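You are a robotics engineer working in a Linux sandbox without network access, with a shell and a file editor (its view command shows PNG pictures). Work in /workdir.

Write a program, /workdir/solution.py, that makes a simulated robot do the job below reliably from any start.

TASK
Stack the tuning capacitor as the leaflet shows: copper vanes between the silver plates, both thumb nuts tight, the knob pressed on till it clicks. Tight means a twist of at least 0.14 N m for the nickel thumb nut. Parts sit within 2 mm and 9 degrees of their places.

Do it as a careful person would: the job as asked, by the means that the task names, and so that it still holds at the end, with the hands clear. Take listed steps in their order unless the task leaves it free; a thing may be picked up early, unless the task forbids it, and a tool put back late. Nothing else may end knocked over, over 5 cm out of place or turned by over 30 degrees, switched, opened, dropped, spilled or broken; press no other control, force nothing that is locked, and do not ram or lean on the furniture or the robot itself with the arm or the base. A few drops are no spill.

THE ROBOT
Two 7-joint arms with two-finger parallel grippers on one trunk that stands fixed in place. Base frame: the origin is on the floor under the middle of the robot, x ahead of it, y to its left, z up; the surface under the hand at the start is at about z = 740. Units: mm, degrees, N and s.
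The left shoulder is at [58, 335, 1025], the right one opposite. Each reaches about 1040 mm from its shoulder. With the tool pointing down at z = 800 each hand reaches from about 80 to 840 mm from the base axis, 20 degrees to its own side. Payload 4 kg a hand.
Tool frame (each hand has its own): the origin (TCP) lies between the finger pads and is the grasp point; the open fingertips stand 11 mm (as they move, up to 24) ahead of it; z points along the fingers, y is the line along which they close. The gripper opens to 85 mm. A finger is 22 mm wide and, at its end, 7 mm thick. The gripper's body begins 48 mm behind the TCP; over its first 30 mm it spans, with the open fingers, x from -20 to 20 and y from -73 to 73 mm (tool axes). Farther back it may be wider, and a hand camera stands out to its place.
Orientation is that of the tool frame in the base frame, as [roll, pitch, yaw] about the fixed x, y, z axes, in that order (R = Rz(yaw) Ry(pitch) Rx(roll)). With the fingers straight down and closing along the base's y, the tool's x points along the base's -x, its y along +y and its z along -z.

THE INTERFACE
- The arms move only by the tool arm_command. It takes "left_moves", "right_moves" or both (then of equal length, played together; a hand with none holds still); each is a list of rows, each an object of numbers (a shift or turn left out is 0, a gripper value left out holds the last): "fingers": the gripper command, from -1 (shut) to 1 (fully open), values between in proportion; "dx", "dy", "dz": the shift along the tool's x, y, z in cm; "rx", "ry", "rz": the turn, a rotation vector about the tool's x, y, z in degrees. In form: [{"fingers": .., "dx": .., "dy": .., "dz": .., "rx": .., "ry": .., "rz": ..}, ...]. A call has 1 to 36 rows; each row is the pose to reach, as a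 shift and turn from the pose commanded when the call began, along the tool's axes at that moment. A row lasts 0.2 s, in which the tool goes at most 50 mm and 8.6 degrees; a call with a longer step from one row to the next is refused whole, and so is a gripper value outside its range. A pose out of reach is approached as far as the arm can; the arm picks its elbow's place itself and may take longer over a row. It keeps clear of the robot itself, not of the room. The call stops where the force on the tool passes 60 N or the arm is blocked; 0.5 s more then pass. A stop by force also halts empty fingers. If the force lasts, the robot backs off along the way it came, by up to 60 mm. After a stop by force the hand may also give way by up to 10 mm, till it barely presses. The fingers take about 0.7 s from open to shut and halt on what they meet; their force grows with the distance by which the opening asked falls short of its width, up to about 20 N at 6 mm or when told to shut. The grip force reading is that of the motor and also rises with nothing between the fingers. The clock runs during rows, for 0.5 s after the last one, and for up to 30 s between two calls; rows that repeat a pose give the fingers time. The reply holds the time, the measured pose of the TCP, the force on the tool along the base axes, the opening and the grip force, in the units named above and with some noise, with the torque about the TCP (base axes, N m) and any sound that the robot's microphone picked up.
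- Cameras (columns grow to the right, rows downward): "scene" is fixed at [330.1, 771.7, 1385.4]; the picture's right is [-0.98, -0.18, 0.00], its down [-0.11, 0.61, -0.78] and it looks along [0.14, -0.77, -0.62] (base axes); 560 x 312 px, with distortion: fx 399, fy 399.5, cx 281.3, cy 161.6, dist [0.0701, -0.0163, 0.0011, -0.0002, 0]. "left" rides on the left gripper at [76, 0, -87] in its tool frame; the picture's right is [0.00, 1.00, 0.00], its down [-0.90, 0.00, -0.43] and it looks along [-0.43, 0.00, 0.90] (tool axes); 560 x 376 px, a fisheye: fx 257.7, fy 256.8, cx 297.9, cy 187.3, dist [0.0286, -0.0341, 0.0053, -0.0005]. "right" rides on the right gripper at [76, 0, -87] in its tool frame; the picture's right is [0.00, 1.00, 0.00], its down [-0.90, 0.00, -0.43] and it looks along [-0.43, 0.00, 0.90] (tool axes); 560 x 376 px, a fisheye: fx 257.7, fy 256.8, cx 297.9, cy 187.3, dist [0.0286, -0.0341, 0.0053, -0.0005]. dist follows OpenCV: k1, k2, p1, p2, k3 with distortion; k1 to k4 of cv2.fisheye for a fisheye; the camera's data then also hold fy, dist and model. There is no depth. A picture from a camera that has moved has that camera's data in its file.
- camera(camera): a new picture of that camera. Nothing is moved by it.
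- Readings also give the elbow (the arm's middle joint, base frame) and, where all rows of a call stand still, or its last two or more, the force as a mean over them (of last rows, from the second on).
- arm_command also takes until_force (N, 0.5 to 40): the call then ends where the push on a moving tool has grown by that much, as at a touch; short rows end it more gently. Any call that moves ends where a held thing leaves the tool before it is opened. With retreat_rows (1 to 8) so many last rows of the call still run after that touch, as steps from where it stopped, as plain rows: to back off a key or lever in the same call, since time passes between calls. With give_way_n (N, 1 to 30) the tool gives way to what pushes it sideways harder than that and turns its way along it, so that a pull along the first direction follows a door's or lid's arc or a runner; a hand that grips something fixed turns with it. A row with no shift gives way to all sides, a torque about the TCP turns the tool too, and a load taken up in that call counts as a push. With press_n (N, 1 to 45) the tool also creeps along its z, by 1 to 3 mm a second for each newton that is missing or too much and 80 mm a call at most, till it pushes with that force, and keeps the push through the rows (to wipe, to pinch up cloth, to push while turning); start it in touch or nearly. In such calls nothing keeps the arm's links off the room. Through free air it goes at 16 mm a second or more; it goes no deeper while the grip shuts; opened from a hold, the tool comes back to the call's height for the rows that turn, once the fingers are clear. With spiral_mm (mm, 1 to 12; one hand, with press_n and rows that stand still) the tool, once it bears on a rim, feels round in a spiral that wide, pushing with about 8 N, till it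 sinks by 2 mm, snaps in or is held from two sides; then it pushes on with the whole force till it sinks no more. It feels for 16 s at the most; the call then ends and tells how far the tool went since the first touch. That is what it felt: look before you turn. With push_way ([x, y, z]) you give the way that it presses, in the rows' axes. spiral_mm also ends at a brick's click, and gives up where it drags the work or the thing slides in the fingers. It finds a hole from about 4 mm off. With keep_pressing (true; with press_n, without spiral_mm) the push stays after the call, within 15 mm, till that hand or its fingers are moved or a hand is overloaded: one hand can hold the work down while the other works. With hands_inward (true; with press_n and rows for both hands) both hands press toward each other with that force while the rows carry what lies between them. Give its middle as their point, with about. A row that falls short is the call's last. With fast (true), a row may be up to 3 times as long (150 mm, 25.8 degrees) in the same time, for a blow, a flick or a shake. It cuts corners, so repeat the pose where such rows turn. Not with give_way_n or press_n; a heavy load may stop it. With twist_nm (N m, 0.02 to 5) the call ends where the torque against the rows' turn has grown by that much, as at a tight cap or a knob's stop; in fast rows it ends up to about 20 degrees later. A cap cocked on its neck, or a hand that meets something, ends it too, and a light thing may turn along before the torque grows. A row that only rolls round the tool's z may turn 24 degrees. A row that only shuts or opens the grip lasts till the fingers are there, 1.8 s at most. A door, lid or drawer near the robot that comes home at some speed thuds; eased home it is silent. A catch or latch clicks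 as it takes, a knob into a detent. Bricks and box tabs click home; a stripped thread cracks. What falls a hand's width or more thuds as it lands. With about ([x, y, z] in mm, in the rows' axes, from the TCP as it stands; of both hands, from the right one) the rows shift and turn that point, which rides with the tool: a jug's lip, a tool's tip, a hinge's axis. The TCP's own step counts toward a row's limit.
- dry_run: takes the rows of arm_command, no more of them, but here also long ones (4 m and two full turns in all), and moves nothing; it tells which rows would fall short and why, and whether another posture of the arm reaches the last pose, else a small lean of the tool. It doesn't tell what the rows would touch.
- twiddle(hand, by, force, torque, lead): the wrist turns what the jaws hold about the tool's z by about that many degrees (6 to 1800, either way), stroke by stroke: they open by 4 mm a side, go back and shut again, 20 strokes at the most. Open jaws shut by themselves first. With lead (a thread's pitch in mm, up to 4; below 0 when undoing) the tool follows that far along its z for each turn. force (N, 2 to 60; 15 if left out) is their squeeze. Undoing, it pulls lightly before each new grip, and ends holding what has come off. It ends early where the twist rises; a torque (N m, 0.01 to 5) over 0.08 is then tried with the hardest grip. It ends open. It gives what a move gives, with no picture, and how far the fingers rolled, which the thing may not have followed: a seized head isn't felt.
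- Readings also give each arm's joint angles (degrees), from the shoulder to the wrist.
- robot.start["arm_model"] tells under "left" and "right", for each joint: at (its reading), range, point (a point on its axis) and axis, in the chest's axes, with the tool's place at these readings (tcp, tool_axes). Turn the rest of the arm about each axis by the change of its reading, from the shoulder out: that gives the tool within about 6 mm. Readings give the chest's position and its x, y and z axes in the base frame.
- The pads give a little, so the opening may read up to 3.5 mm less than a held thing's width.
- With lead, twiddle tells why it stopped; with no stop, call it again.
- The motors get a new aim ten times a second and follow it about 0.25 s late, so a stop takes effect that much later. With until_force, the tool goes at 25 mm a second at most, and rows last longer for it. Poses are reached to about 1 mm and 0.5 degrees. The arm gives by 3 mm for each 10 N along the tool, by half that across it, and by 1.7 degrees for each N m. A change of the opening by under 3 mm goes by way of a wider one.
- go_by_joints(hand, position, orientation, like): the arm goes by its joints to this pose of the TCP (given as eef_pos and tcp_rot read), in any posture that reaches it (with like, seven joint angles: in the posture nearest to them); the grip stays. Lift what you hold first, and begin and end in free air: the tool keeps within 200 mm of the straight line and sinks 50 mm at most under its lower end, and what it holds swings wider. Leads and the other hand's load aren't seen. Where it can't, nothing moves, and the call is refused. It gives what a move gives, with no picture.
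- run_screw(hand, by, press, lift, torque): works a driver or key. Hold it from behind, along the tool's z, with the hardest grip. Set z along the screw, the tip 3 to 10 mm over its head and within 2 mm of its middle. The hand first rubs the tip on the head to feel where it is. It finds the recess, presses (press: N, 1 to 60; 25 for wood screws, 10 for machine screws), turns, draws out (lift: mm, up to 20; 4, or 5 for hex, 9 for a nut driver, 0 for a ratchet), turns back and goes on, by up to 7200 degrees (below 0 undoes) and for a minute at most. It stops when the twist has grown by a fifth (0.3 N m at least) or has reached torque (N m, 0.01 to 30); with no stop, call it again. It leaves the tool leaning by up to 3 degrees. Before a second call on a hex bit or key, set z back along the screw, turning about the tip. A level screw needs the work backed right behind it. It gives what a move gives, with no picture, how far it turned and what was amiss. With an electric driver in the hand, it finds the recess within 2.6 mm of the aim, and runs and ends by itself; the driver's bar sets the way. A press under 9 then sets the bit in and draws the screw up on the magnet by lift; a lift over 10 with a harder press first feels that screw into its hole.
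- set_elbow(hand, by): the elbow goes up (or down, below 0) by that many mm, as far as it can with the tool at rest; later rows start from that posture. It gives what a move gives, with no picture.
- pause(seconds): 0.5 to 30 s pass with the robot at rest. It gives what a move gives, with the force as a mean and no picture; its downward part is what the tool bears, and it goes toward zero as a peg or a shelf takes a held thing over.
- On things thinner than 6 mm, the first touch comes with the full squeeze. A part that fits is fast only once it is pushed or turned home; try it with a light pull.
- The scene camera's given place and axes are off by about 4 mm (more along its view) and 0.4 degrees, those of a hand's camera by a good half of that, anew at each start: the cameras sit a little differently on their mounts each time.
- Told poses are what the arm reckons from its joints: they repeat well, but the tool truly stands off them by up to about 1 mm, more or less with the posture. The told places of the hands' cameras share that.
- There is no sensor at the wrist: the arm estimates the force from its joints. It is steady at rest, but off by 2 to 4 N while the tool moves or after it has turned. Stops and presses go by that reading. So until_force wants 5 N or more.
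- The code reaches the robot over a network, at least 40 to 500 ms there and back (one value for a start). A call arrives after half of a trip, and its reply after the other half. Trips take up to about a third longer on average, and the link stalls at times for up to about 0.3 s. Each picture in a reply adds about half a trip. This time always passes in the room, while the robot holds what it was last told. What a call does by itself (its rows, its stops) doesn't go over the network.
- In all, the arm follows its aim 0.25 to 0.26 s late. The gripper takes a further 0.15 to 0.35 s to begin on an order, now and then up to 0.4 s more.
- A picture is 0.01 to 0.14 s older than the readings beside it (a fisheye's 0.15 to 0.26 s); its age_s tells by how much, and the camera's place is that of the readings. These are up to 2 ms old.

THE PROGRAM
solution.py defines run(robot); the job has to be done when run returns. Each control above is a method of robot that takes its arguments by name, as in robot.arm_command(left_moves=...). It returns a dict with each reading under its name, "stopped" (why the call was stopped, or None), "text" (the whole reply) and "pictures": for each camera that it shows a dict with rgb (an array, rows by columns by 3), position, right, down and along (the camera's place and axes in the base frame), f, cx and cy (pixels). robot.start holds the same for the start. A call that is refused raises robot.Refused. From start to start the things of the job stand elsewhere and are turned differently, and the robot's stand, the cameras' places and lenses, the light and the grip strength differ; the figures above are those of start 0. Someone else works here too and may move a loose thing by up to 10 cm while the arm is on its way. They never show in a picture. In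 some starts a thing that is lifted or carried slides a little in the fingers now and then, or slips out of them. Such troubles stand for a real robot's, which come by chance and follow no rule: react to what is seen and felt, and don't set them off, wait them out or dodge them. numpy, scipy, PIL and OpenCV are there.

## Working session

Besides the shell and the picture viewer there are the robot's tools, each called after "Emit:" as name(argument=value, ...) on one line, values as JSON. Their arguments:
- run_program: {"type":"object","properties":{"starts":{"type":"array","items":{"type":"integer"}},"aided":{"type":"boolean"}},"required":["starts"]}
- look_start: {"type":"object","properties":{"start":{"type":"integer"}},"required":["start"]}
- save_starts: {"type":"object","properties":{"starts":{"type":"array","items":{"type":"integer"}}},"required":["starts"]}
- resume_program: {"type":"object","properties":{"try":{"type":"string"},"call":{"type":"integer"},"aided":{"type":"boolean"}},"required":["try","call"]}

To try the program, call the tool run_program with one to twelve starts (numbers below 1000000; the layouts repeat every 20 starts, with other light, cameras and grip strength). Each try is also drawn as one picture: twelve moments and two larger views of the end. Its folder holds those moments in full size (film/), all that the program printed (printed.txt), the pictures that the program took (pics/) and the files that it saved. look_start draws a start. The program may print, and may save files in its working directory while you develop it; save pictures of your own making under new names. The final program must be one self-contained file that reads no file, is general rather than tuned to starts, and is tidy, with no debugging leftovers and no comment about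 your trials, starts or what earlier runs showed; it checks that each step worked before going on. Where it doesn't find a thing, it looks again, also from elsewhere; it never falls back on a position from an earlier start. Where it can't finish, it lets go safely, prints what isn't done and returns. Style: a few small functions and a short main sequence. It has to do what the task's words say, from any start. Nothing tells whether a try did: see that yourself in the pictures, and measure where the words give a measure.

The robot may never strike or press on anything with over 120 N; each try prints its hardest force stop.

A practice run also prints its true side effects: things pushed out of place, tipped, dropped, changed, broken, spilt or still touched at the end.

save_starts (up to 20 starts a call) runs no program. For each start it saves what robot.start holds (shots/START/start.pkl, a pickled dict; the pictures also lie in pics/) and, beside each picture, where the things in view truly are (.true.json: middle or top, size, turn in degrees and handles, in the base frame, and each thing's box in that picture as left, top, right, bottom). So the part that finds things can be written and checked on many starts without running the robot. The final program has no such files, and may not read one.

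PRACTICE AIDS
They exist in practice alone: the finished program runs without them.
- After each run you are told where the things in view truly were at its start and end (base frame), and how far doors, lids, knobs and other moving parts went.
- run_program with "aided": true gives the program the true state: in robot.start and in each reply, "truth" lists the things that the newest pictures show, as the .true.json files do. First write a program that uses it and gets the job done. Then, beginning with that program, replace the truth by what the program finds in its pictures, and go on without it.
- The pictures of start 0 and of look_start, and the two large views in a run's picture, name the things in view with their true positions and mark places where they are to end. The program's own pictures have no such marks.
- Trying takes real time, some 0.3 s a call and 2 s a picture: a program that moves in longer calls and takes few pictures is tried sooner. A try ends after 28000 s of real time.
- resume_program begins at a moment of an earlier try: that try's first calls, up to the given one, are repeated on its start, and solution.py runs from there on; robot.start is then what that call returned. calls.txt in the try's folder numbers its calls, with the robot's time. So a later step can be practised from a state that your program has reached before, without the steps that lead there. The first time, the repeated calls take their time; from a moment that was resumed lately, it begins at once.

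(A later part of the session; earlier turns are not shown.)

```bash
cd /workdir; wc -l src/*.py; cat src/job.py
```

```text
  188 src/chart.py
  207 src/core.py
   23 src/dbg.py
  485 src/job.py
  108 src/parts.py
  240 src/plan.py
  116 src/vis.py
 1367 total


# ---------------------------------------------------------------- the work

Held = namedtuple('Held', 'kind pose width origin')
TWIST, SQUEEZE, THREAD_START = 0.16, 28.0, 5.5


def lookout(arm, spot, height):
    """A tool pose whose camera looks down on a spot, or on the nearest place that the arm can."""
    for share in np.linspace(0, 1, 21):
        T = pose([0, 0, height], downward(180, -15))
        T[:2, 3] = (1 - share) * np.array(spot) + share * np.array([520, 100]) - carry(T, [76, 0, -87])[:2]
        if arm.posture(T) is not None:
            return T


def camera_over(T):
    """The tool pose that brings the camera to where the fingers were."""
    return at_height(T @ pose([-76, 0, 0]), T[2, 3])


class Job:
    def __init__(self, robot):
        self.robot = robot
        self.arms = [Arm(robot, 'left'), Arm(robot, 'right')]
        self.arm = self.held = self.frame = None
        self.threaded = False
        self.todo, self.stack, self.parts, self.rests, self.failed, self.surveys = list(leaflet()), [], [], [], [], 0

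    # -- moving

    def use(self, arm):
        """Park the other arm."""
        if arm is not self.arm:
            self.arms.sort(key=lambda other: other is not arm)
            self.withdraw(self.arms[1])
            self.arm = arm

    def rise(self, arm):
        if arm.aim[2, 3] < TRAVEL - 5:
            arm.move(raised(arm.aim, 10) @ pose([0, 0, -45 * (tilt_of(arm.aim) > 40)]), step=5)
            arm.move(at_height(arm.aim, TRAVEL))
        if tilt_of(arm.aim) > 40:
            arm.move(steep(arm.aim))

    def withdraw(self, arm):
        self.rise(arm)
        arm.travel(arm.park)

    def check_hold(self):
        if self.held and self.arm.width < self.held.width - 3:
            kind, self.held = self.held.kind, None
            raise Mishap(f'the {kind.name} slipped out of the fingers')

    def go_above(self, T):
        self.rise(self.arm)
        self.check_hold()
        above = at_height(T, max(TRAVEL, T[2, 3]))
        try:
            self.arm.travel(steep(above))
            if tilt_of(above) > 40:
                self.arm.move(above, rest=1)
                self.check_hold()
            if np.abs(twist(inv(above) @ self.arm.tool)).max() > 5:
                raise Mishap('the hand did not get to its place')
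        except Mishap:
            self.failed.append(T)
            raise
        self.check_hold()

    def look_from(self, T):
        self.arm.move(T, rest=2)
        self.check_hold()
        return self.arm.look()

    def view_at(self, T):
        self.go_above(T)
        return self.look_from(self.arm.aim)

    # -- looking

    def frame_edges(self):
        """The frame's edges, with those of its uppermost plate or vane, or else of its collars."""
        flat = [kind.edges + np.r_[seat[:3, 3], np.zeros(10)] for kind, seat in self.stack if not kind.round]
        return np.vstack([FRAME.edges, flat[-1] if flat else COLLAR_EDGES])

    def calibrate(self):
        """Find how the hand camera sits on its mount, from views of the frame from all round."""
        arm = self.arm
        away = np.degrees(np.arctan2(*(self.frame[:2, 3] - arm.shoulder[:2])[::-1]))
        poses = [pose([*self.frame[:2, 3], TRAVEL], downward(away + heading)) for heading in (45, 135, 225, 315)]
        poses = [T for T in poses if arm.posture(T) is not None]
        if len(poses) > 2:
            views = [self.view_at(T) for T in poses] + [self.look_from(camera_over(poses[-1]))]
            F, share = fit(self.frame_edges(), views, self.frame, [5, 5, 0.05, 0, 0, 3],
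                           mount_spread=[3, 3, 3, 0.3, 0.3, 0.3], reaches=(10, 8, 6, 5, 4, 3, 3, 2, 1.5, 1.5))
            log('calibrate', arm.side, twist(F), round(share, 2), twist(inv(views[0].told) @ views[0].camera))  # dev
            if share < 0.4:
                raise Mishap('the frame is not where it was')
            self.frame, arm.mount, arm.calibrated = F, inv(views[0].told) @ views[0].camera, True

    def survey(self):
        """Find the mat, the frame and the loose parts, each time from other places."""
        self.use(next(arm for arm in self.arms if arm.side == 'left'))
        arm, aside = self.arm, 40 * circle(1, n=5)[2 * self.surveys % 5] * (self.surveys > 0)
        self.surveys += 1
        self.rise(arm)
        arm.fingers(85)
        mat = find_mat([self.view_at(lookout(arm, (520, 80) + 2 * aside, 1060))])
        if mat is None:
            raise Mishap('the mat was not found')
        spots = ((-100, 190), (-100, 0), (-100, -190), (120, -190), (120, 0), (120, 190))
        views = [self.view_at(lookout(arm, carry(mat, [*spot, 0])[:2] + aside, 930)) for spot in spots]
        self.frame = find_frame(views, mat, self.frame_edges())
        if self.frame is None:
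            raise Mishap('the frame was not found')
        if not arm.calibrated:
            self.calibrate()
        for view in views:
            view.camera = view.told @ arm.mount
        mat = fit(MAT_EDGES, views, mat, [6, 6, 0, 0, 0, 2], reaches=(10, 8) + WIDE)[0]
        self.parts = find_parts(views, mat, self.frame, Counter(step.kind.name for step in self.todo))
        self.rests = self.rests or [P for kind, P in self.parts if kind is PLATE and abs(P[2, 3] - RAIL) < 0.1]
        self.relief = Relief(views, mat, self.things(), self.rests, self.failed)

    def things(self):
        return [Part(FRAME, self.frame), *[Part(kind, self.frame @ seat) for kind, seat in self.stack], *self.parts]

    def refit_frame(self, views):
        F, share = fit(FRAME.edges, views, self.frame, [3, 3, 1, 0, 0, 2])
        if share < 0.7:
            guesses = [self.frame @ pose([x, y, 0]) for x, y in product((0, -7, 7), repeat=2)]
            F, share = best_of([(F, share)] + [fit(FRAME.edges, views, T, [3, 3, 1, 0, 0, 3], reaches=WIDE) for T in guesses])
        log('  frame', twist(inv(self.frame) @ F), round(share, 2))  # dev
        if share < 0.45:
            raise Mishap('the frame is not where it was')
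        self.frame = F

    def look_on_frame(self, kind, seat, poses):
        """Look from some tool poses for a part on its rods or shaft, on its seat or above: its pose, or None."""
        views = [self.look_from(T) for T in poses]
        self.refit_frame(views)
        guesses = [self.frame @ at_height(seat, z) for z in np.arange(seat[2, 3], tip_under(kind), 3)]
        fits = [fit(kind.edges, views, T, spread(kind, 0.5, 3)) for T in guesses]
        P, share = best_of((P, share) for P, share in fits if P[2, 3] > guesses[0][2, 3] - 4)
        log('  on frame', P is not None and twist(inv(self.frame @ seat) @ P), round(share, 2))  # dev
        return P if share > (0.42 if self.threaded else 0.56) else None

    def find_on_frame(self, kind, seat):
        """Hover over a seat with the handier arm and look for a part there."""
        spot = [*(self.frame @ seat)[:2, 3], TRAVEL - 10]
        choices = [(arm, pose(spot, downward(heading))) for arm in self.arms for heading in ALL_ROUND]
        arm, T = min(choices, key=lambda choice: strain(*choice) + 0.4 * (choice[0] is not self.arm))
        self.ready(arm)
        self.go_above(T)
        arm.fingers(50)
        return self.look_on_frame(kind, seat, (camera_over(T), T))

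    def seated(self, kind, seat):
        """Look whether the part that was just let go lies on its seat."""
        P = self.look_on_frame(kind, seat, (self.arm.aim, camera_over(self.arm.aim)))
        return P is not None and P[2, 3] < (self.frame @ seat)[2, 3] + 3.5

    # -- handling

    def ready(self, arm):
        if arm is None:
            raise Mishap('a part lies where the fingers cannot take it')
        self.use(arm)
        if not arm.calibrated:
            self.calibrate()

    def inspect(self, kind, guesses, grip):
        """Look from above at a part that should lie at one of some poses: the part as it is, and the views."""
        self.arm.fingers(85)
        views = [self.view_at(guesses[-1] @ grip)]
        seen, share = examine(SPACER if kind is LYING else kind, views, guesses)
        if abs(seen.pose[2, 3] - guesses[-1][2, 3]) > 0.5:
            views.append(self.look_from(camera_over(self.arm.aim)))
            seen, share = examine(kind, views, guesses)
        log('  inspect', seen.kind.name, seen.kind.tip, twist(inv(guesses[-1]) @ seen.pose), round(share, 2))  # dev
        if share < 0.55:
            raise Mishap(f'the {kind.name} is not where it was')
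        return seen, views

    def slide(self, P):
        """Slide a plate that lies too flat to be lifted toward the mat's edge: the plate as it lies then.

        The fingers shut on it lightly and by stages; a firm grip would ride up over it.
        """
        way = way_to_edge(self.arms, self.relief, P)
        plan = plan_slide(self.arms, self.relief, way)
        self.ready(plan.arm)
        arm, T = self.arm, way[0] @ plan.grip
        self.go_above(T)
        arm.fingers(plan.width + PLAY)
        arm.feel(raised(T, 14), 5, 10)
        arm.feel(raised(T, -8), 1.5, 5)
        log('  slide', twist(P), '>', twist(way[-1]), describe(plan, way[0]), 'touch', round(arm.tool[2, 3] - T[2, 3], 1))  # dev
        if arm.tool[2, 3] > T[2, 3] + 2.5:
            self.failed.append(T)
            raise Mishap('the fingers met something by the silver plate')
        arm.fingers(plan.width + 1.8)
        arm.fingers(plan.width - 1.4)
        arm.move(raised(arm.aim, -1.2))
        for here, there in zip(way, way[1:]):
            arm.move(there @ inv(here) @ arm.aim, step=5, until_force=15)
            if arm.stopped:
                break
        self.release()
        return self.inspect(PLATE, way, plan.grip)[0]

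    def push_clear(self, part):
        """Push a part out of a place where the fingers cannot take it; it has to be found anew then."""
        plan = plan_push(self.arms, self.relief, part)
        log('  push', describe(plan, part.pose), plan.arm and plan.goal[:2, 3])  # dev
        self.ready(plan.arm)
        arm, T = self.arm, part.pose @ plan.grip
        self.failed.append(T)
        self.go_above(T)
        arm.fingers(0)
        arm.feel(raised(T, 14), 5, 10)
        arm.feel(T, 2, 6)
        if arm.tool[2, 3] < T[2, 3] + 2.5:
            arm.move(plan.goal @ plan.grip, step=3, until_force=8)
        self.rise(arm)
        raise Mishap(f'the {part.kind.name} lay too close to something and was pushed clear')

    def pick(self, part, plan, views):
        """Go down to a part, look again from close by and shut the fingers on it."""
        arm, (kind, P) = self.arm, part
        T = P @ plan.grip

        def require(condition, trouble):
            if not condition:
                self.failed.append(T)
                raise Mishap(trouble)

        self.go_above(T)
        arm.fingers(plan.width + PLAY)
        arm.feel(raised(T, 25), 5, 10)
        require(not arm.stopped, f'the hand met something on its way to the {kind.name}')
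        P, share = confirm(part, views + [self.look_from(arm.aim)])
        log('  near', twist(inv(part.pose) @ P), round(share, 2))  # dev
        require(share > 0.4, f'the {kind.name} is not where it was')
        T = P @ plan.grip
        arm.feel(raised(T, 14), 5, 10)
        arm.feel(T, 2, 6)
        require(arm.tool[2, 3] < T[2, 3] + 2.5, f'the fingers met something by the {kind.name}')
        if arm.stopped:
            arm.move(raised(arm.aim, 1))
        arm.fingers(0)
        taken = abs(arm.width - plan.width) < 4.5
        if not taken:
            arm.fingers(max(arm.width, plan.width) + PLAY)
        require(taken, f'the fingers did not take the {kind.name}')
        H, share = fit(kind.edges, [arm.look()], inv(arm.tool) @ P, spread(kind, 2, 0.1), held=True)
        log('  held', twist(inv(P) @ arm.tool @ H), round(share, 2), 'width', arm.width, arm.squeeze)  # dev
        self.held = Held(kind, H, arm.width, arm.tool)

    def release(self):
        self.arm.fingers(self.arm.width + PLAY + 1)
        self.held = None
        self.rise(self.arm)

    def set_down(self, T):
        """Put the held part down, the tool ending at a pose or where the part touches."""
        arm = self.arm
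        if np.abs(twist(inv(arm.aim) @ T)).max() < 25:
            arm.move(raised(arm.aim, 12), step=4)
        else:
            self.go_above(T)
        arm.feel(raised(T, 12), 5, 10)
        self.check_hold()
        arm.feel(raised(T, -1), 2, 5)
        self.release()

    def settle(self, T):
        """Come to rest at a pose more exactly than a single move does."""
        for _ in range(4):
            self.arm.move(T, rest=1)
            if np.hypot(*(self.arm.tool[:2, 3] - T[:2, 3])) < 0.45:
                break
            self.arm.move(raised(T, 1.5))

    def refit_held(self, views):
        """See how the part sits in the fingers now; it may have slid down and swung between the pads."""
        kind, H = self.held.kind, self.held.pose
        same = fit(kind.edges, views, H, [0.3, 0.3, 0.1, 0, 0, 0 if kind.round else 0.5], held=True)[0]
        share = fit(kind.edges, views[-1:], same, spread(kind, 0.1), held=True)[1]
        pads = inv(H) @ pose([0, 0, fingertips(self.held.width) - 5])
        slid, better = best_of(fit(kind.edges, views[-1:], H @ pose([0, 0, -down]), [0.4, 0.2, 2, 0.3, 8, 0 if kind.round else 1],
                                   held=True, about=pads, reaches=WIDE) for down in (0, 2.5, 5))
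        log('  same', twist(inv(H) @ same), round(share, 2), 'slid', twist(inv(H) @ slid), round(better, 2))  # dev
        moved = np.linalg.norm((same - H)[:3, 3]) > 0.6 or better > share + 0.1
        likely = (inv(H) @ slid)[2, 3] < 1 or better > share + 0.25
        self.held = self.held._replace(pose=slid if moved and likely else same)

    def thread(self, seat):
        """Bring the held part over its rods or shaft and a little way on to them."""
        arm, kind = self.arm, self.held.kind

        def tool(above_tip):
            return self.frame @ at_height(seat, tip_under(kind) + above_tip) @ inv(self.held.pose)

        hover = 20 + 0.3 * kind.radius
        self.go_above(tool(hover + 10))
        for attempt in range(3):
            views = [self.look_from(T) for T in (camera_over(tool(hover)), tool(hover))]
            self.refit_frame(views)
            self.refit_held(views)
            arm.move(tool(8))
            self.settle(tool(2.5))
            arm.move(tool(-8), step=0.8, until_force=8 if attempt else 6)
            if attempt == 2 and arm.tool[2, 3] > tool(-5)[2, 3]:
                log('  SPIRAL at', arm.tool[2, 3] - tool(0)[2, 3])  # dev
                arm.move(raised(arm.aim, 1))
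                arm.move(arm.aim, rest=2, press_n=6, spiral_mm=2, push_way=(-arm.aim[2, :3]).tolist())
            self.check_hold()
            off = arm.tool[:3, 3] - tool(0)[:3, 3]
            if off[2] < -5 and np.hypot(*off[:2]) < 3:
                self.held, self.threaded = self.held._replace(origin=None), True
                return
            log('  BLOCKED at', off); arm.look()  # dev
            arm.move(at_height(arm.aim, tool(hover)[2, 3]), step=5)
        raise Mishap(f'the {kind.name} does not go on')

    def lower(self, seat, drop):
        """Let the held part down its rods or shaft and let go; the knob is pressed home."""
        arm, T = self.arm, self.frame @ seat @ inv(self.held.pose)
        if self.held.kind is KNOB:
            arm.clicked = False
            arm.move(raised(T, -4.5), step=0.8, until_force=12)
        elif arm.tool[2, 3] > T[2, 3] + drop + 0.7:
            arm.feel(raised(T, drop + 0.7), 3, 8)
        log('  down', round(arm.tool[2, 3] - T[2, 3], 1), round(drop, 1), arm.stopped and 'STOPPED' or '', arm.clicked or '')  # dev
        self.release()

    def run_down(self):
        """Turn a nut down its rod for some turns: whether the twist rose."""
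        with suppress(Mishap):
            self.arm.call(self.robot.twiddle, hand=self.arm.side, by=900, force=12, torque=TWIST, lead=1.0)
        log('  twiddle', self.arm.reply['text'].split('\n')[-2:])  # dev
        return bool(self.arm.stopped)

    def slips_round(self):
        """Turn a nut with a firm grip: whether it stands so fast that the pads ride over its corners.

        That takes about 0.011 N m for each newton of squeeze.
        """
        arm = self.arm
        arm.move(turned(arm.aim, -40))
        arm.fingers(0)
        if abs(arm.width - 21.5) > 2:
            raise Mishap('the fingers did not take the thumb nut')
        if arm.squeeze > SQUEEZE:
            arm.fingers(arm.width - 1.5 - 6 * SQUEEZE / arm.squeeze)
        widths = [arm.width]
        while len(widths) < 14 and widths[-1] < min(widths) + 0.55:
            arm.move(turned(arm.aim, 6))
            widths.append(arm.width)
        log('  slips', widths, arm.squeeze)  # dev
        return widths[-1] >= min(widths) + 0.55

    def tighten(self, seat):
        """Run a nut down its rod till the twist rises, then on till the fingers can turn it no farther."""
        snug = False
        for _ in range(8):
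            P = self.find_on_frame(NUT, seat)
            if P is None:
                raise Mishap('the thumb nut is not on its rod')
            arm, T = self.arm, pose(P[:3, 3] + (4 + fingertips(22)) * UP, self.arm.aim[:3, :3])
            arm.fingers(22 + PLAY + 2)
            self.settle(raised(T, 12))
            arm.feel(T, 3, 8)
            tight = snug and self.slips_round()
            snug = not snug and (self.run_down() or P[2, 3] < (self.frame @ seat)[2, 3] + 1.5)
            self.release()
            if tight:
                return
        raise Mishap('the thumb nut does not come tight')

    def fetch(self, part, seat):
        """Take up a part so that it can go on its seat, moving it first if need be: its plan."""
        self.parts = [other for other in self.parts if other is not part]
        for _ in range(12 if part.kind is PLATE else 4):
            self.relief.stand(self.things(), part.pose)
            plan = plan_for(self.arms, self.relief, part, self.frame @ seat)[0]
            if part.kind is PLATE and plan.cost > 6:
                part = self.slide(part.pose)
                continue
            if plan.arm is None:
                self.push_clear(part)
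            self.ready(plan.arm)
            part, views = self.inspect(part.kind, [part.pose], plan.grip)
            plan, final = plan_for(self.arms, self.relief, part, self.frame @ seat)
            log('  plan', final, describe(plan, part.pose))  # dev
            if plan.arm is self.arm:
                self.pick(part, plan, views)
                if final:
                    return plan
                self.set_down(plan.goal @ plan.grip)
                if part.kind.tip:
                    raise Mishap(f'the {part.kind.name} lay wrongly and had to be laid anew')
                part = Part(part.kind, plan.goal)
        raise Mishap(f'the {part.kind.name} cannot be taken well')

    def push_down(self, part, seat):
        """Take hold of a part that has stuck on its rods or shaft and bring it down."""
        self.relief.stand(self.things(), part.pose)
        seat = turned(seat, yaw_of(inv(self.frame) @ part.pose) if part.kind.round else 0)
        plan = best_plan(self.relief, part.pose, holds(self.arms, self.relief, part), [self.frame @ seat], np.inf)
        self.ready(plan.arm)
        self.pick(part, plan, [])
        self.held = self.held._replace(origin=None)
        self.lower(seat, plan.drop)

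    def place(self, kind, seat, attempt):
        """Put a part on its seat, or finish that where an earlier attempt left it on the frame."""
        loose = sorted((part for part in self.parts if part.kind.name == kind.name),
                       key=lambda part: (part.kind.tip + (kind is PLATE and part.pose[2, 3] < RAIL - 2),
                                         np.linalg.norm((part.pose - self.frame)[:2, 3])))
        rest = raised(seat, THREAD_START) if kind is NUT else seat
        one_short = len(loose) < sum(step.kind is kind for step in self.todo)
        P = self.find_on_frame(kind, seat) if attempt and (self.threaded or one_short) else None
        if P is None and (not loose or (self.threaded and one_short)):
            raise Mishap(f'a {kind.name} is missing')
        if P is None:
            plan = self.fetch(loose[attempt % len(loose)], rest)
            rest = turned(rest, yaw_of(inv(self.frame) @ plan.goal) if kind.round else 0)
            self.thread(rest)
            self.lower(rest, plan.drop)
        elif P[2, 3] > (self.frame @ rest)[2, 3] + 3 or (kind is KNOB and not self.clicked()):
            self.push_down(Part(kind, P), rest)
        elif kind is not NUT:
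            return
        if kind is NUT:
            self.tighten(seat)
        if not self.seated(kind, seat) or (kind is KNOB and not self.clicked()):
            raise Mishap(f'the {kind.name} is not on its seat')

    def clicked(self):
        return any(arm.clicked for arm in self.arms)

    def let_go(self):
        """Put back what is held, and lift the hand."""
        if self.held and self.held.origin is not None:
            self.rise(self.arm)
            self.set_down(self.held.origin)
        elif self.held or (self.arm and self.arm.aim[2, 3] < TRAVEL - 15):
            self.release()

    def do_next(self):
        """Do the leaflet's next step, looking round anew after each mishap: whether it is done."""
        (kind, seat), self.threaded = self.todo[0], False
        for attempt in range(12):
            log('STEP', len(self.stack), kind.name, attempt, self.arms[0].reply['t'])  # dev
            try:
                if attempt or not self.surveys:
                    self.let_go()
                    self.survey()
                self.place(kind, seat, attempt)
                self.stack.append(self.todo.pop(0))
                return True
            except (Mishap, self.robot.Refused) as trouble:
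                log('MISHAP', trouble, self.arms[0].reply['t'])  # dev
                print(f'Step {len(self.stack) + 1}: {trouble}')
            for arm in self.arms:
                arm.calibrated &= attempt != 2
        return False

    def finish(self):
        """Let go and take both hands clear."""
        for action in (self.let_go, self.let_go, *[partial(self.withdraw, arm) for arm in self.arms]):
            with suppress(Mishap, self.robot.Refused):
                action()


def run(robot):
    job = Job(robot)
    while job.todo and job.do_next():
        pass
    job.finish()
    print('Not done: ' + ', '.join(step.kind.name for step in job.todo) if job.todo else 'The capacitor is stacked.')
```

```bash
cd /workdir; cat src/plan.py
```

```text
# ---------------------------------------------------------------- choosing a hold

PLAY, TRAVEL, PUSH = 8, 905.0, 50
BODY = [((-20, 20), (-67, 67), (-90, -48)), ((-38, 38), (-38, 38), (-130, -78)),
        ((-57, -28), (-30, 30), (-130, -86)), ((38, 97), (-30, 30), (-115, -82))]
WRIST = np.mgrid[-50:-49, -48:49:8, -360:-130:10].reshape(3, -1).T
SIGHT = np.linspace((8, 0, 4), (76, 0, -112), 30)

Plan = namedtuple('Plan', 'cost arm grip width overlap goal drop')
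NO_PLAN = Plan(np.inf, None, None, 0, 0, None, 0)


@lru_cache(None)
def gripper_points(width):
    """Points all over the gripper as it shuts on a width."""
    blocks = BODY + [((-half, half), side * np.array(ys), zs)
                     for w in (width, width + PLAY) for half, ys, zs in finger_blocks(w) for side in (1, -1)]
    grids = [np.meshgrid(*[np.linspace(a, b, int(abs(b - a) / 5) + 2) for a, b in (xs, ys)], np.linspace(*zs, 3))
             for xs, ys, zs in blocks]
    return np.vstack([WRIST] + [np.stack(grid, -1).reshape(-1, 3) for grid in grids])


def disc(radius):
    return cv2.getStructuringElement(cv2.MORPH_ELLIPSE, (2 * radius + 1, 2 * radius + 1))


class Relief:
    """How high things stand on the bench: the table, the mat, the wooden rails on it and the known things."""

    def __init__(self, views, mat, things, rests, failed):
        self.mat, self.rests, self.failed = mat, rests, failed
        self.chart = chart = Chart(views, mat[:2, 3], 400, RAIL)
        self.off_mat = beyond(MAT_OUTLINE, mat, chart.places)
        wood = (self.off_mat < -5) & (chart.blue < np.median(chart.blue[self.off_mat < 0]) - 0.21)
        known = cv2.dilate(self.draw(things), disc(3)) > 0
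        rails = cv2.morphologyEx(np.uint8(wood & ~known), cv2.MORPH_OPEN, disc(1)) > 0
        self.ground = np.select([rails, self.off_mat < 0], [RAIL, MAT], TABLE).astype(np.float32)
        self.spare = ~(rails | known) & (self.off_mat < -5)

    def draw(self, things):
        heights = np.zeros(self.off_mat.shape, np.float32)
        tops = [carry(P, np.c_[outline, np.full(len(outline), z)]) for kind, P in things for outline, z in kind.solids]
        for top in sorted(tops, key=lambda top: top[:, 2].max()):
            cv2.fillPoly(heights, [np.int32(np.column_stack(self.chart.index(top)[::-1]))], top[:, 2].max())
        return heights

    def stand(self, things, wanted):
        """Put these things on the ground. The gripper is better not near them, nor farther off the mat than need be."""
        self.heights = cv2.dilate(np.maximum(self.ground, self.draw(things)), disc(1))
        border = max(24, self.off_mat[self.chart.index(wanted[:3, 3])] + 13)
        unknown = TABLE + np.clip(10 * (self.off_mat - border), 0, 105)
        self.wary = np.maximum(cv2.GaussianBlur(cv2.dilate(self.heights, disc(3)), (0, 0), 1.5), unknown)

    def clearance(self, T, width):
        """How far the gripper must rise from a pose to be clear, and how crowded or ill-tried the place is then."""
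        body, sight = carry(T, gripper_points(width)), carry(T, SIGHT)
        rise = max(0.0, np.max(self.heights[self.chart.index(body)] + 0.6 - body[:, 2]))
        points = np.vstack([body, sight])
        crowd = np.sqrt(np.clip(self.wary[self.chart.index(points)] - points[:, 2] - rise, 0, 10).sum()) / 25
        apart = np.array([np.abs(twist(inv(failed) @ raised(T, rise))).max() for failed in self.failed])
        return rise, crowd + 2 * np.sum(apart < 4) + 0.5 * np.sum(apart < 20)

    def free_rest(self, P):
        """Of the places where plates lay on their rails, the nearest one that is free."""
        free = [R for R in self.rests if self.heights[self.chart.index(carry(R, PLATE.edges[:, :3]))].max() < RAIL + 1]
        return min(free, key=lambda R: np.linalg.norm((R - P)[:2, 3]), default=P)

    def free_spots(self, radius, count=3):
        room = cv2.distanceTransform(np.uint8(self.spare & (self.heights < MAT + 1)), cv2.DIST_L2, 5)
        for _ in range(count):
            cell = np.unravel_index(room.argmax(), room.shape)
            if room[cell] > radius:
                yield pose([*self.chart.places[cell], MAT])
            room[np.linalg.norm(self.chart.places - self.chart.places[cell], axis=2) < 300 / count] = 0


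def strain(arm, T):
    """How awkward a tool pose and the way down to it are for an arm."""
    above, hand = at_height(T, TRAVEL), T[:2, 3]
    postures = [arm.posture(T), arm.posture(above)]
    if tilt_of(T) > 40:
        postures, hand = postures + [arm.posture(steep(above))], carry(T, [0, 0, -1.2 * arm.HAND])[:2]
    by_other_arm = np.linalg.norm(hand - arm.shoulder[:2] * (1, -1)) < 280
    if by_other_arm or hand[0] < 120 or not -0.65 < T[2, 0] < 0.97 or any(q is None for q in postures):
        return np.inf
    return 0.01 * (tilt_of(T) + sum(max(0, 35 - q[3], q[3] - 130) + (q[6] / 100) ** 4 for q in postures))


def holds(arms, relief, part, leans=(0, 10, -10, 20, -20)):
    """All the ways to take a part where it lies, best first."""
    plans = []
    for hold, lean in product(part.kind.holds, leans):
        dip = np.sin(np.radians(lean))
        for y, aside, heading in product(hold.ys, (0, 5, -5, 8, -8) if hold.width < 15 or lean > 25 else (0,), hold.headings):
            grip = pose([hold.x, y, hold.deepest + 11 * abs(dip)], turn('z', heading)) @ pose([aside, 0, 0], downward(0, lean))
            grip = grip @ pose([0, 0, -fingertips(hold.width)])
            strains = [strain(arm, part.pose @ grip) + 0.4 * arms.index(arm) for arm in arms]
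            if min(strains) < np.inf:
                rise, crowd = relief.clearance(part.pose @ grip, hold.width)
                overlap = hold.top - hold.deepest - rise - 11 * abs(dip) + aside * dip
                cost = 6 / max(overlap, 0.1) + max(4.5 - overlap, 0) + crowd + 0.008 * aside ** 2 + 0.005 * abs(y)
                plans += [Plan(cost + extra, arm, raised(grip, rise), hold.width, overlap, None, 0)
                          for arm, extra in zip(arms, strains) if extra < np.inf and overlap > 0.4 * (hold.top - hold.deepest)]
    return sorted(plans, key=lambda plan: plan.cost)


def best_plan(relief, start, takes, goals, most_drop):
    """Of the ways to take a part, the one that also brings it best to one of the goals, or a little above it."""
    best = NO_PLAN
    for take in takes[:80]:
        for goal in goals:
            cost = take.cost + 0.06 * (3 - np.sum(start[:3, :3] * goal[:3, :3]))
            cost += strain(take.arm, goal @ take.grip) if cost < best.cost else np.inf
            if cost < best.cost:
                drop, crowd = relief.clearance(goal @ take.grip, take.width)
                cost += 0.03 * drop + 0.5 * crowd
                if drop <= most_drop and cost < best.cost:
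                    best = take._replace(cost=cost, goal=goal, drop=drop)
    return best


def tip_under(kind):
    """The height of the tip that a kind of part goes over first."""
    return SHAFT_TOP if kind in (VANE, TOP, KNOB) else ROD_TOP


def plan_seating(arms, relief, part, S):
    if part.kind.tip:
        return NO_PLAN
    goals = [turned(S, yaw) for yaw in ALL_ROUND] if part.kind.round else [S]
    most_drop = max(MAT + tip_under(part.kind) - 10 - S[2, 3], 1)
    return best_plan(relief, part.pose, holds(arms, relief, part), goals, most_drop)


def plan_tipping(arms, relief, part):
    """A plan to take a part with the tool leaning one way and to let it go on a free spot, leaning the other way."""
    kind, best = part.kind, NO_PLAN
    places = [*relief.free_spots(0.7 * kind.radius + 10, 8)] or [pose(part.pose[:3, 3])]
    spots = [turned(place, yaw) for place in places for yaw in ALL_ROUND]
    for take in [take for take in holds(arms, relief, part, [30]) if kind is not LYING or abs(take.grip[1, 1]) > 0.99][:40]:
        tipped = pose(axes=downward(0, -kind.tip)) @ inv(take.grip)
        hull = carry(tipped, kind.hull)
        tipped = pose([-hull[:, 0].mean() - 0.4 * kind.radius, -hull[:, 1].mean(), -hull[:, 2].min()]) @ tipped
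        if take.cost + 1 < best.cost:
            best = min(best, best_plan(relief, part.pose, [take], [spot @ tipped for spot in spots], 6), key=lambda plan: plan.cost)
    return best


def plan_move(arms, relief, part, S, direct):
    """A plan to lay a part so that it can be taken better: on the rails, the right way up, or on a free spot."""
    kind, P = part
    takes, best = holds(arms, relief, part), NO_PLAN
    spots = [turned(spot, yaw) for spot in relief.free_spots(kind.radius + 10) for yaw in range(0, 360, 30)]
    if kind is SLANTING:
        return best_plan(relief, P, takes, [turned(relief.free_rest(P), yaw) @ pose([-15, 0, 0]) for yaw in (0, 180)], 2)
    if kind in (PLATE, TOP):
        shifted = ([turned(relief.free_rest(P) @ pose([0, y, 0]), yaw) for y in (17, -17) for yaw in (0, 180)] if kind is PLATE
                   else [P @ pose([x, 0, 0]) for x in (14, -14)])
        better = [Q for Q in shifted if plan_seating(arms, relief, Part(kind, Q), S).overlap > direct.overlap + 1.5]
        best = best_plan(relief, P, takes, better, 4)
    if kind.tip:
        best = plan_tipping(arms, relief, part)
        spots = [Q for Q in spots[::12 if kind.round else 1] if best.cost > 8 and holds(arms, relief, Part(kind, Q), [30])]
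        spots = [turned(Q, yaw) for Q in spots for yaw in (ALL_ROUND if kind.round else [0])]
    detour = best_plan(relief, P, takes, spots if direct.arm is None else [], 8 if kind in (PLATE, TOP) else 1)
    return min(best, detour._replace(cost=detour.cost + 2.5), key=lambda plan: plan.cost)


def plan_push(arms, relief, part):
    """A plan to push a part toward open ground with the shut fingers."""
    best, hull = NO_PLAN, carry(part.pose, part.kind.hull)
    middle = np.r_[hull[:, :2].mean(0), hull[:, 2].min() + 1 + fingertips(0)]
    for way, heading, arm in product(range(0, 360, 20), range(0, 360, 90), arms):
        ahead = turn('z', way)[:, 0]
        T = pose(middle - ahead * (np.max((middle - hull) @ ahead) + 16), downward(way + heading))
        path = [pose(ahead * share * PUSH) for share in (0, 0.3, 0.6, 1)]
        cost = strain(arm, T) + 0.4 * arms.index(arm)
        if cost < best.cost:
            rises, crowds = np.transpose([relief.clearance(Q @ T, 0) for Q in path])
            ground = np.array([relief.wary[relief.chart.index(carry(Q, hull))] for Q in path[2:]])
            cost += rises.max() + crowds[0] + np.abs(ground - MAT).mean()
            if rises.max() < np.ptp(hull[:, 2]) - 3 and cost < best.cost:
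                best = Plan(cost, arm, inv(part.pose) @ raised(T, rises.max()), 0, 0, path[-1] @ part.pose, 0)
    return best


def plan_for(arms, relief, part, S):
    """The next thing to do with a part: (plan, whether it brings the part to its seat)."""
    direct, hold = plan_seating(arms, relief, part, S), part.kind.holds[0]
    move = plan_move(arms, relief, part, S, direct) if direct.overlap < 0.55 * (hold.top - hold.deepest) else NO_PLAN
    return (move, False) if move.arm else (direct, True)


def in_the_way(relief, grid, turns):
    """How much a plate and the gripper on it would run into, for each turn and each place of a grid on the mat."""
    cells, middle = relief.chart.index(carry(relief.mat, grid)), grid[29:60, 49:80]
    heights = relief.heights[cells]
    rails = cv2.morphologyEx(np.uint8(relief.ground[cells] > MAT), cv2.MORPH_CLOSE, np.ones((13, 1), np.uint8)) > 0
    fixed = rails | (heights > MAT + 20) | (np.abs(grid[..., 1]) > MAT_OUTLINE.max())
    low = cv2.GaussianBlur((heights > np.where(relief.off_mat[cells] > 3, TABLE, MAT) + 1) + 10.0 * fixed, (0, 0), 1)
    shapes = [(low, PLATE.outline), (low, box(30, 9, (2, 0))), (30.0 * (heights > MAT + 50), box(66, 20, (2, 0)))]
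    return np.array([sum(cv2.filter2D(things, -1, 1.0 * (beyond(outline, T, middle) < 4)) for things, outline in shapes)
                     for T in turns])


def way_to_edge(arms, relief, P):
    """The first poses on a plate's clearest way along the mat to a long side, where nearly half of it overhangs."""
    wide = 4.9 * np.mgrid[-44:45, -64:65, 0:1][..., 0].transpose(1, 2, 0)
    grid, turns = wide[12:-12], [pose(axes=turn('z', yaw)) for yaw in range(0, 360, 15)]
    reach = np.min([np.linalg.norm((carry(relief.mat, grid) - arm.shoulder)[..., :2], axis=2) for arm in arms], 0)
    hindrance = in_the_way(relief, wide, turns)
    toll = hindrance[:, 12:-12] + 0.1 + 20 * ((reach < 270) | (reach > 680))
    cost = np.full(toll.shape, 1e6)
    cost[6::12, [0, -1]] = 15 * (toll[6::12, [0, -1]] + hindrance[6::12, [8, -9]])
    steps = np.array(list(product((-1, 0, 1), repeat=3)))
    lengths = np.linalg.norm(steps * (2, 1, 1), axis=1)
    for _ in range(90):
        wrapped = np.pad(cost, ((1, 1), (0, 0), (0, 0)), 'wrap')
        cost = np.minimum(cost, toll + grey_erosion(wrapped, structure=-lengths.reshape(3, 3, 3))[1:-1])
    here = inv(relief.mat) @ P
    cells = [np.round([yaw_of(here) / 15, *(here[:2, 3] - grid[0, 0, :2]) / 4.9]).astype(int)]
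    for _ in range(12):
        near = np.ravel_multi_index((cells[-1] + steps).T, cost.shape, mode=('wrap', 'clip', 'clip'))
        cells.append(np.unravel_index(near[np.argmin(cost.flat[near] + lengths)], cost.shape))
    way = [relief.mat @ pose(grid[i, j]) @ turns[k] for k, i, j in dict.fromkeys(cells[1:])]
    return [pose([*P[:2, 3], MAT], turn('z', yaw_of(P))), *way]


def plan_slide(arms, relief, way):
    """The best way to pinch a plate, the fingertips on the mat, and to slide it through some poses."""
    best = NO_PLAN
    for arm, heading, lean, y in product(arms, (90, -90), (10, -10, 20, -20), (0, 14, -14, 26, -26)):
        grip = pose([2, y, 0.6 + 11 * abs(np.sin(np.radians(lean)))], downward(heading, lean)) @ pose([0, 0, -fingertips(36)])
        cost = 0.4 * arms.index(arm) + 0.01 * abs(y) + np.mean([strain(arm, Q @ grip) for Q in way])
        if cost < best.cost:
            cost += sum(relief.clearance(way[0] @ grip, 36)) + 0.2 * np.mean([relief.clearance(Q @ grip, 36)[0] for Q in way])
            best = Plan(cost, arm, grip, 36, 0, way[-1], 0) if cost < best.cost else best
    return best
```

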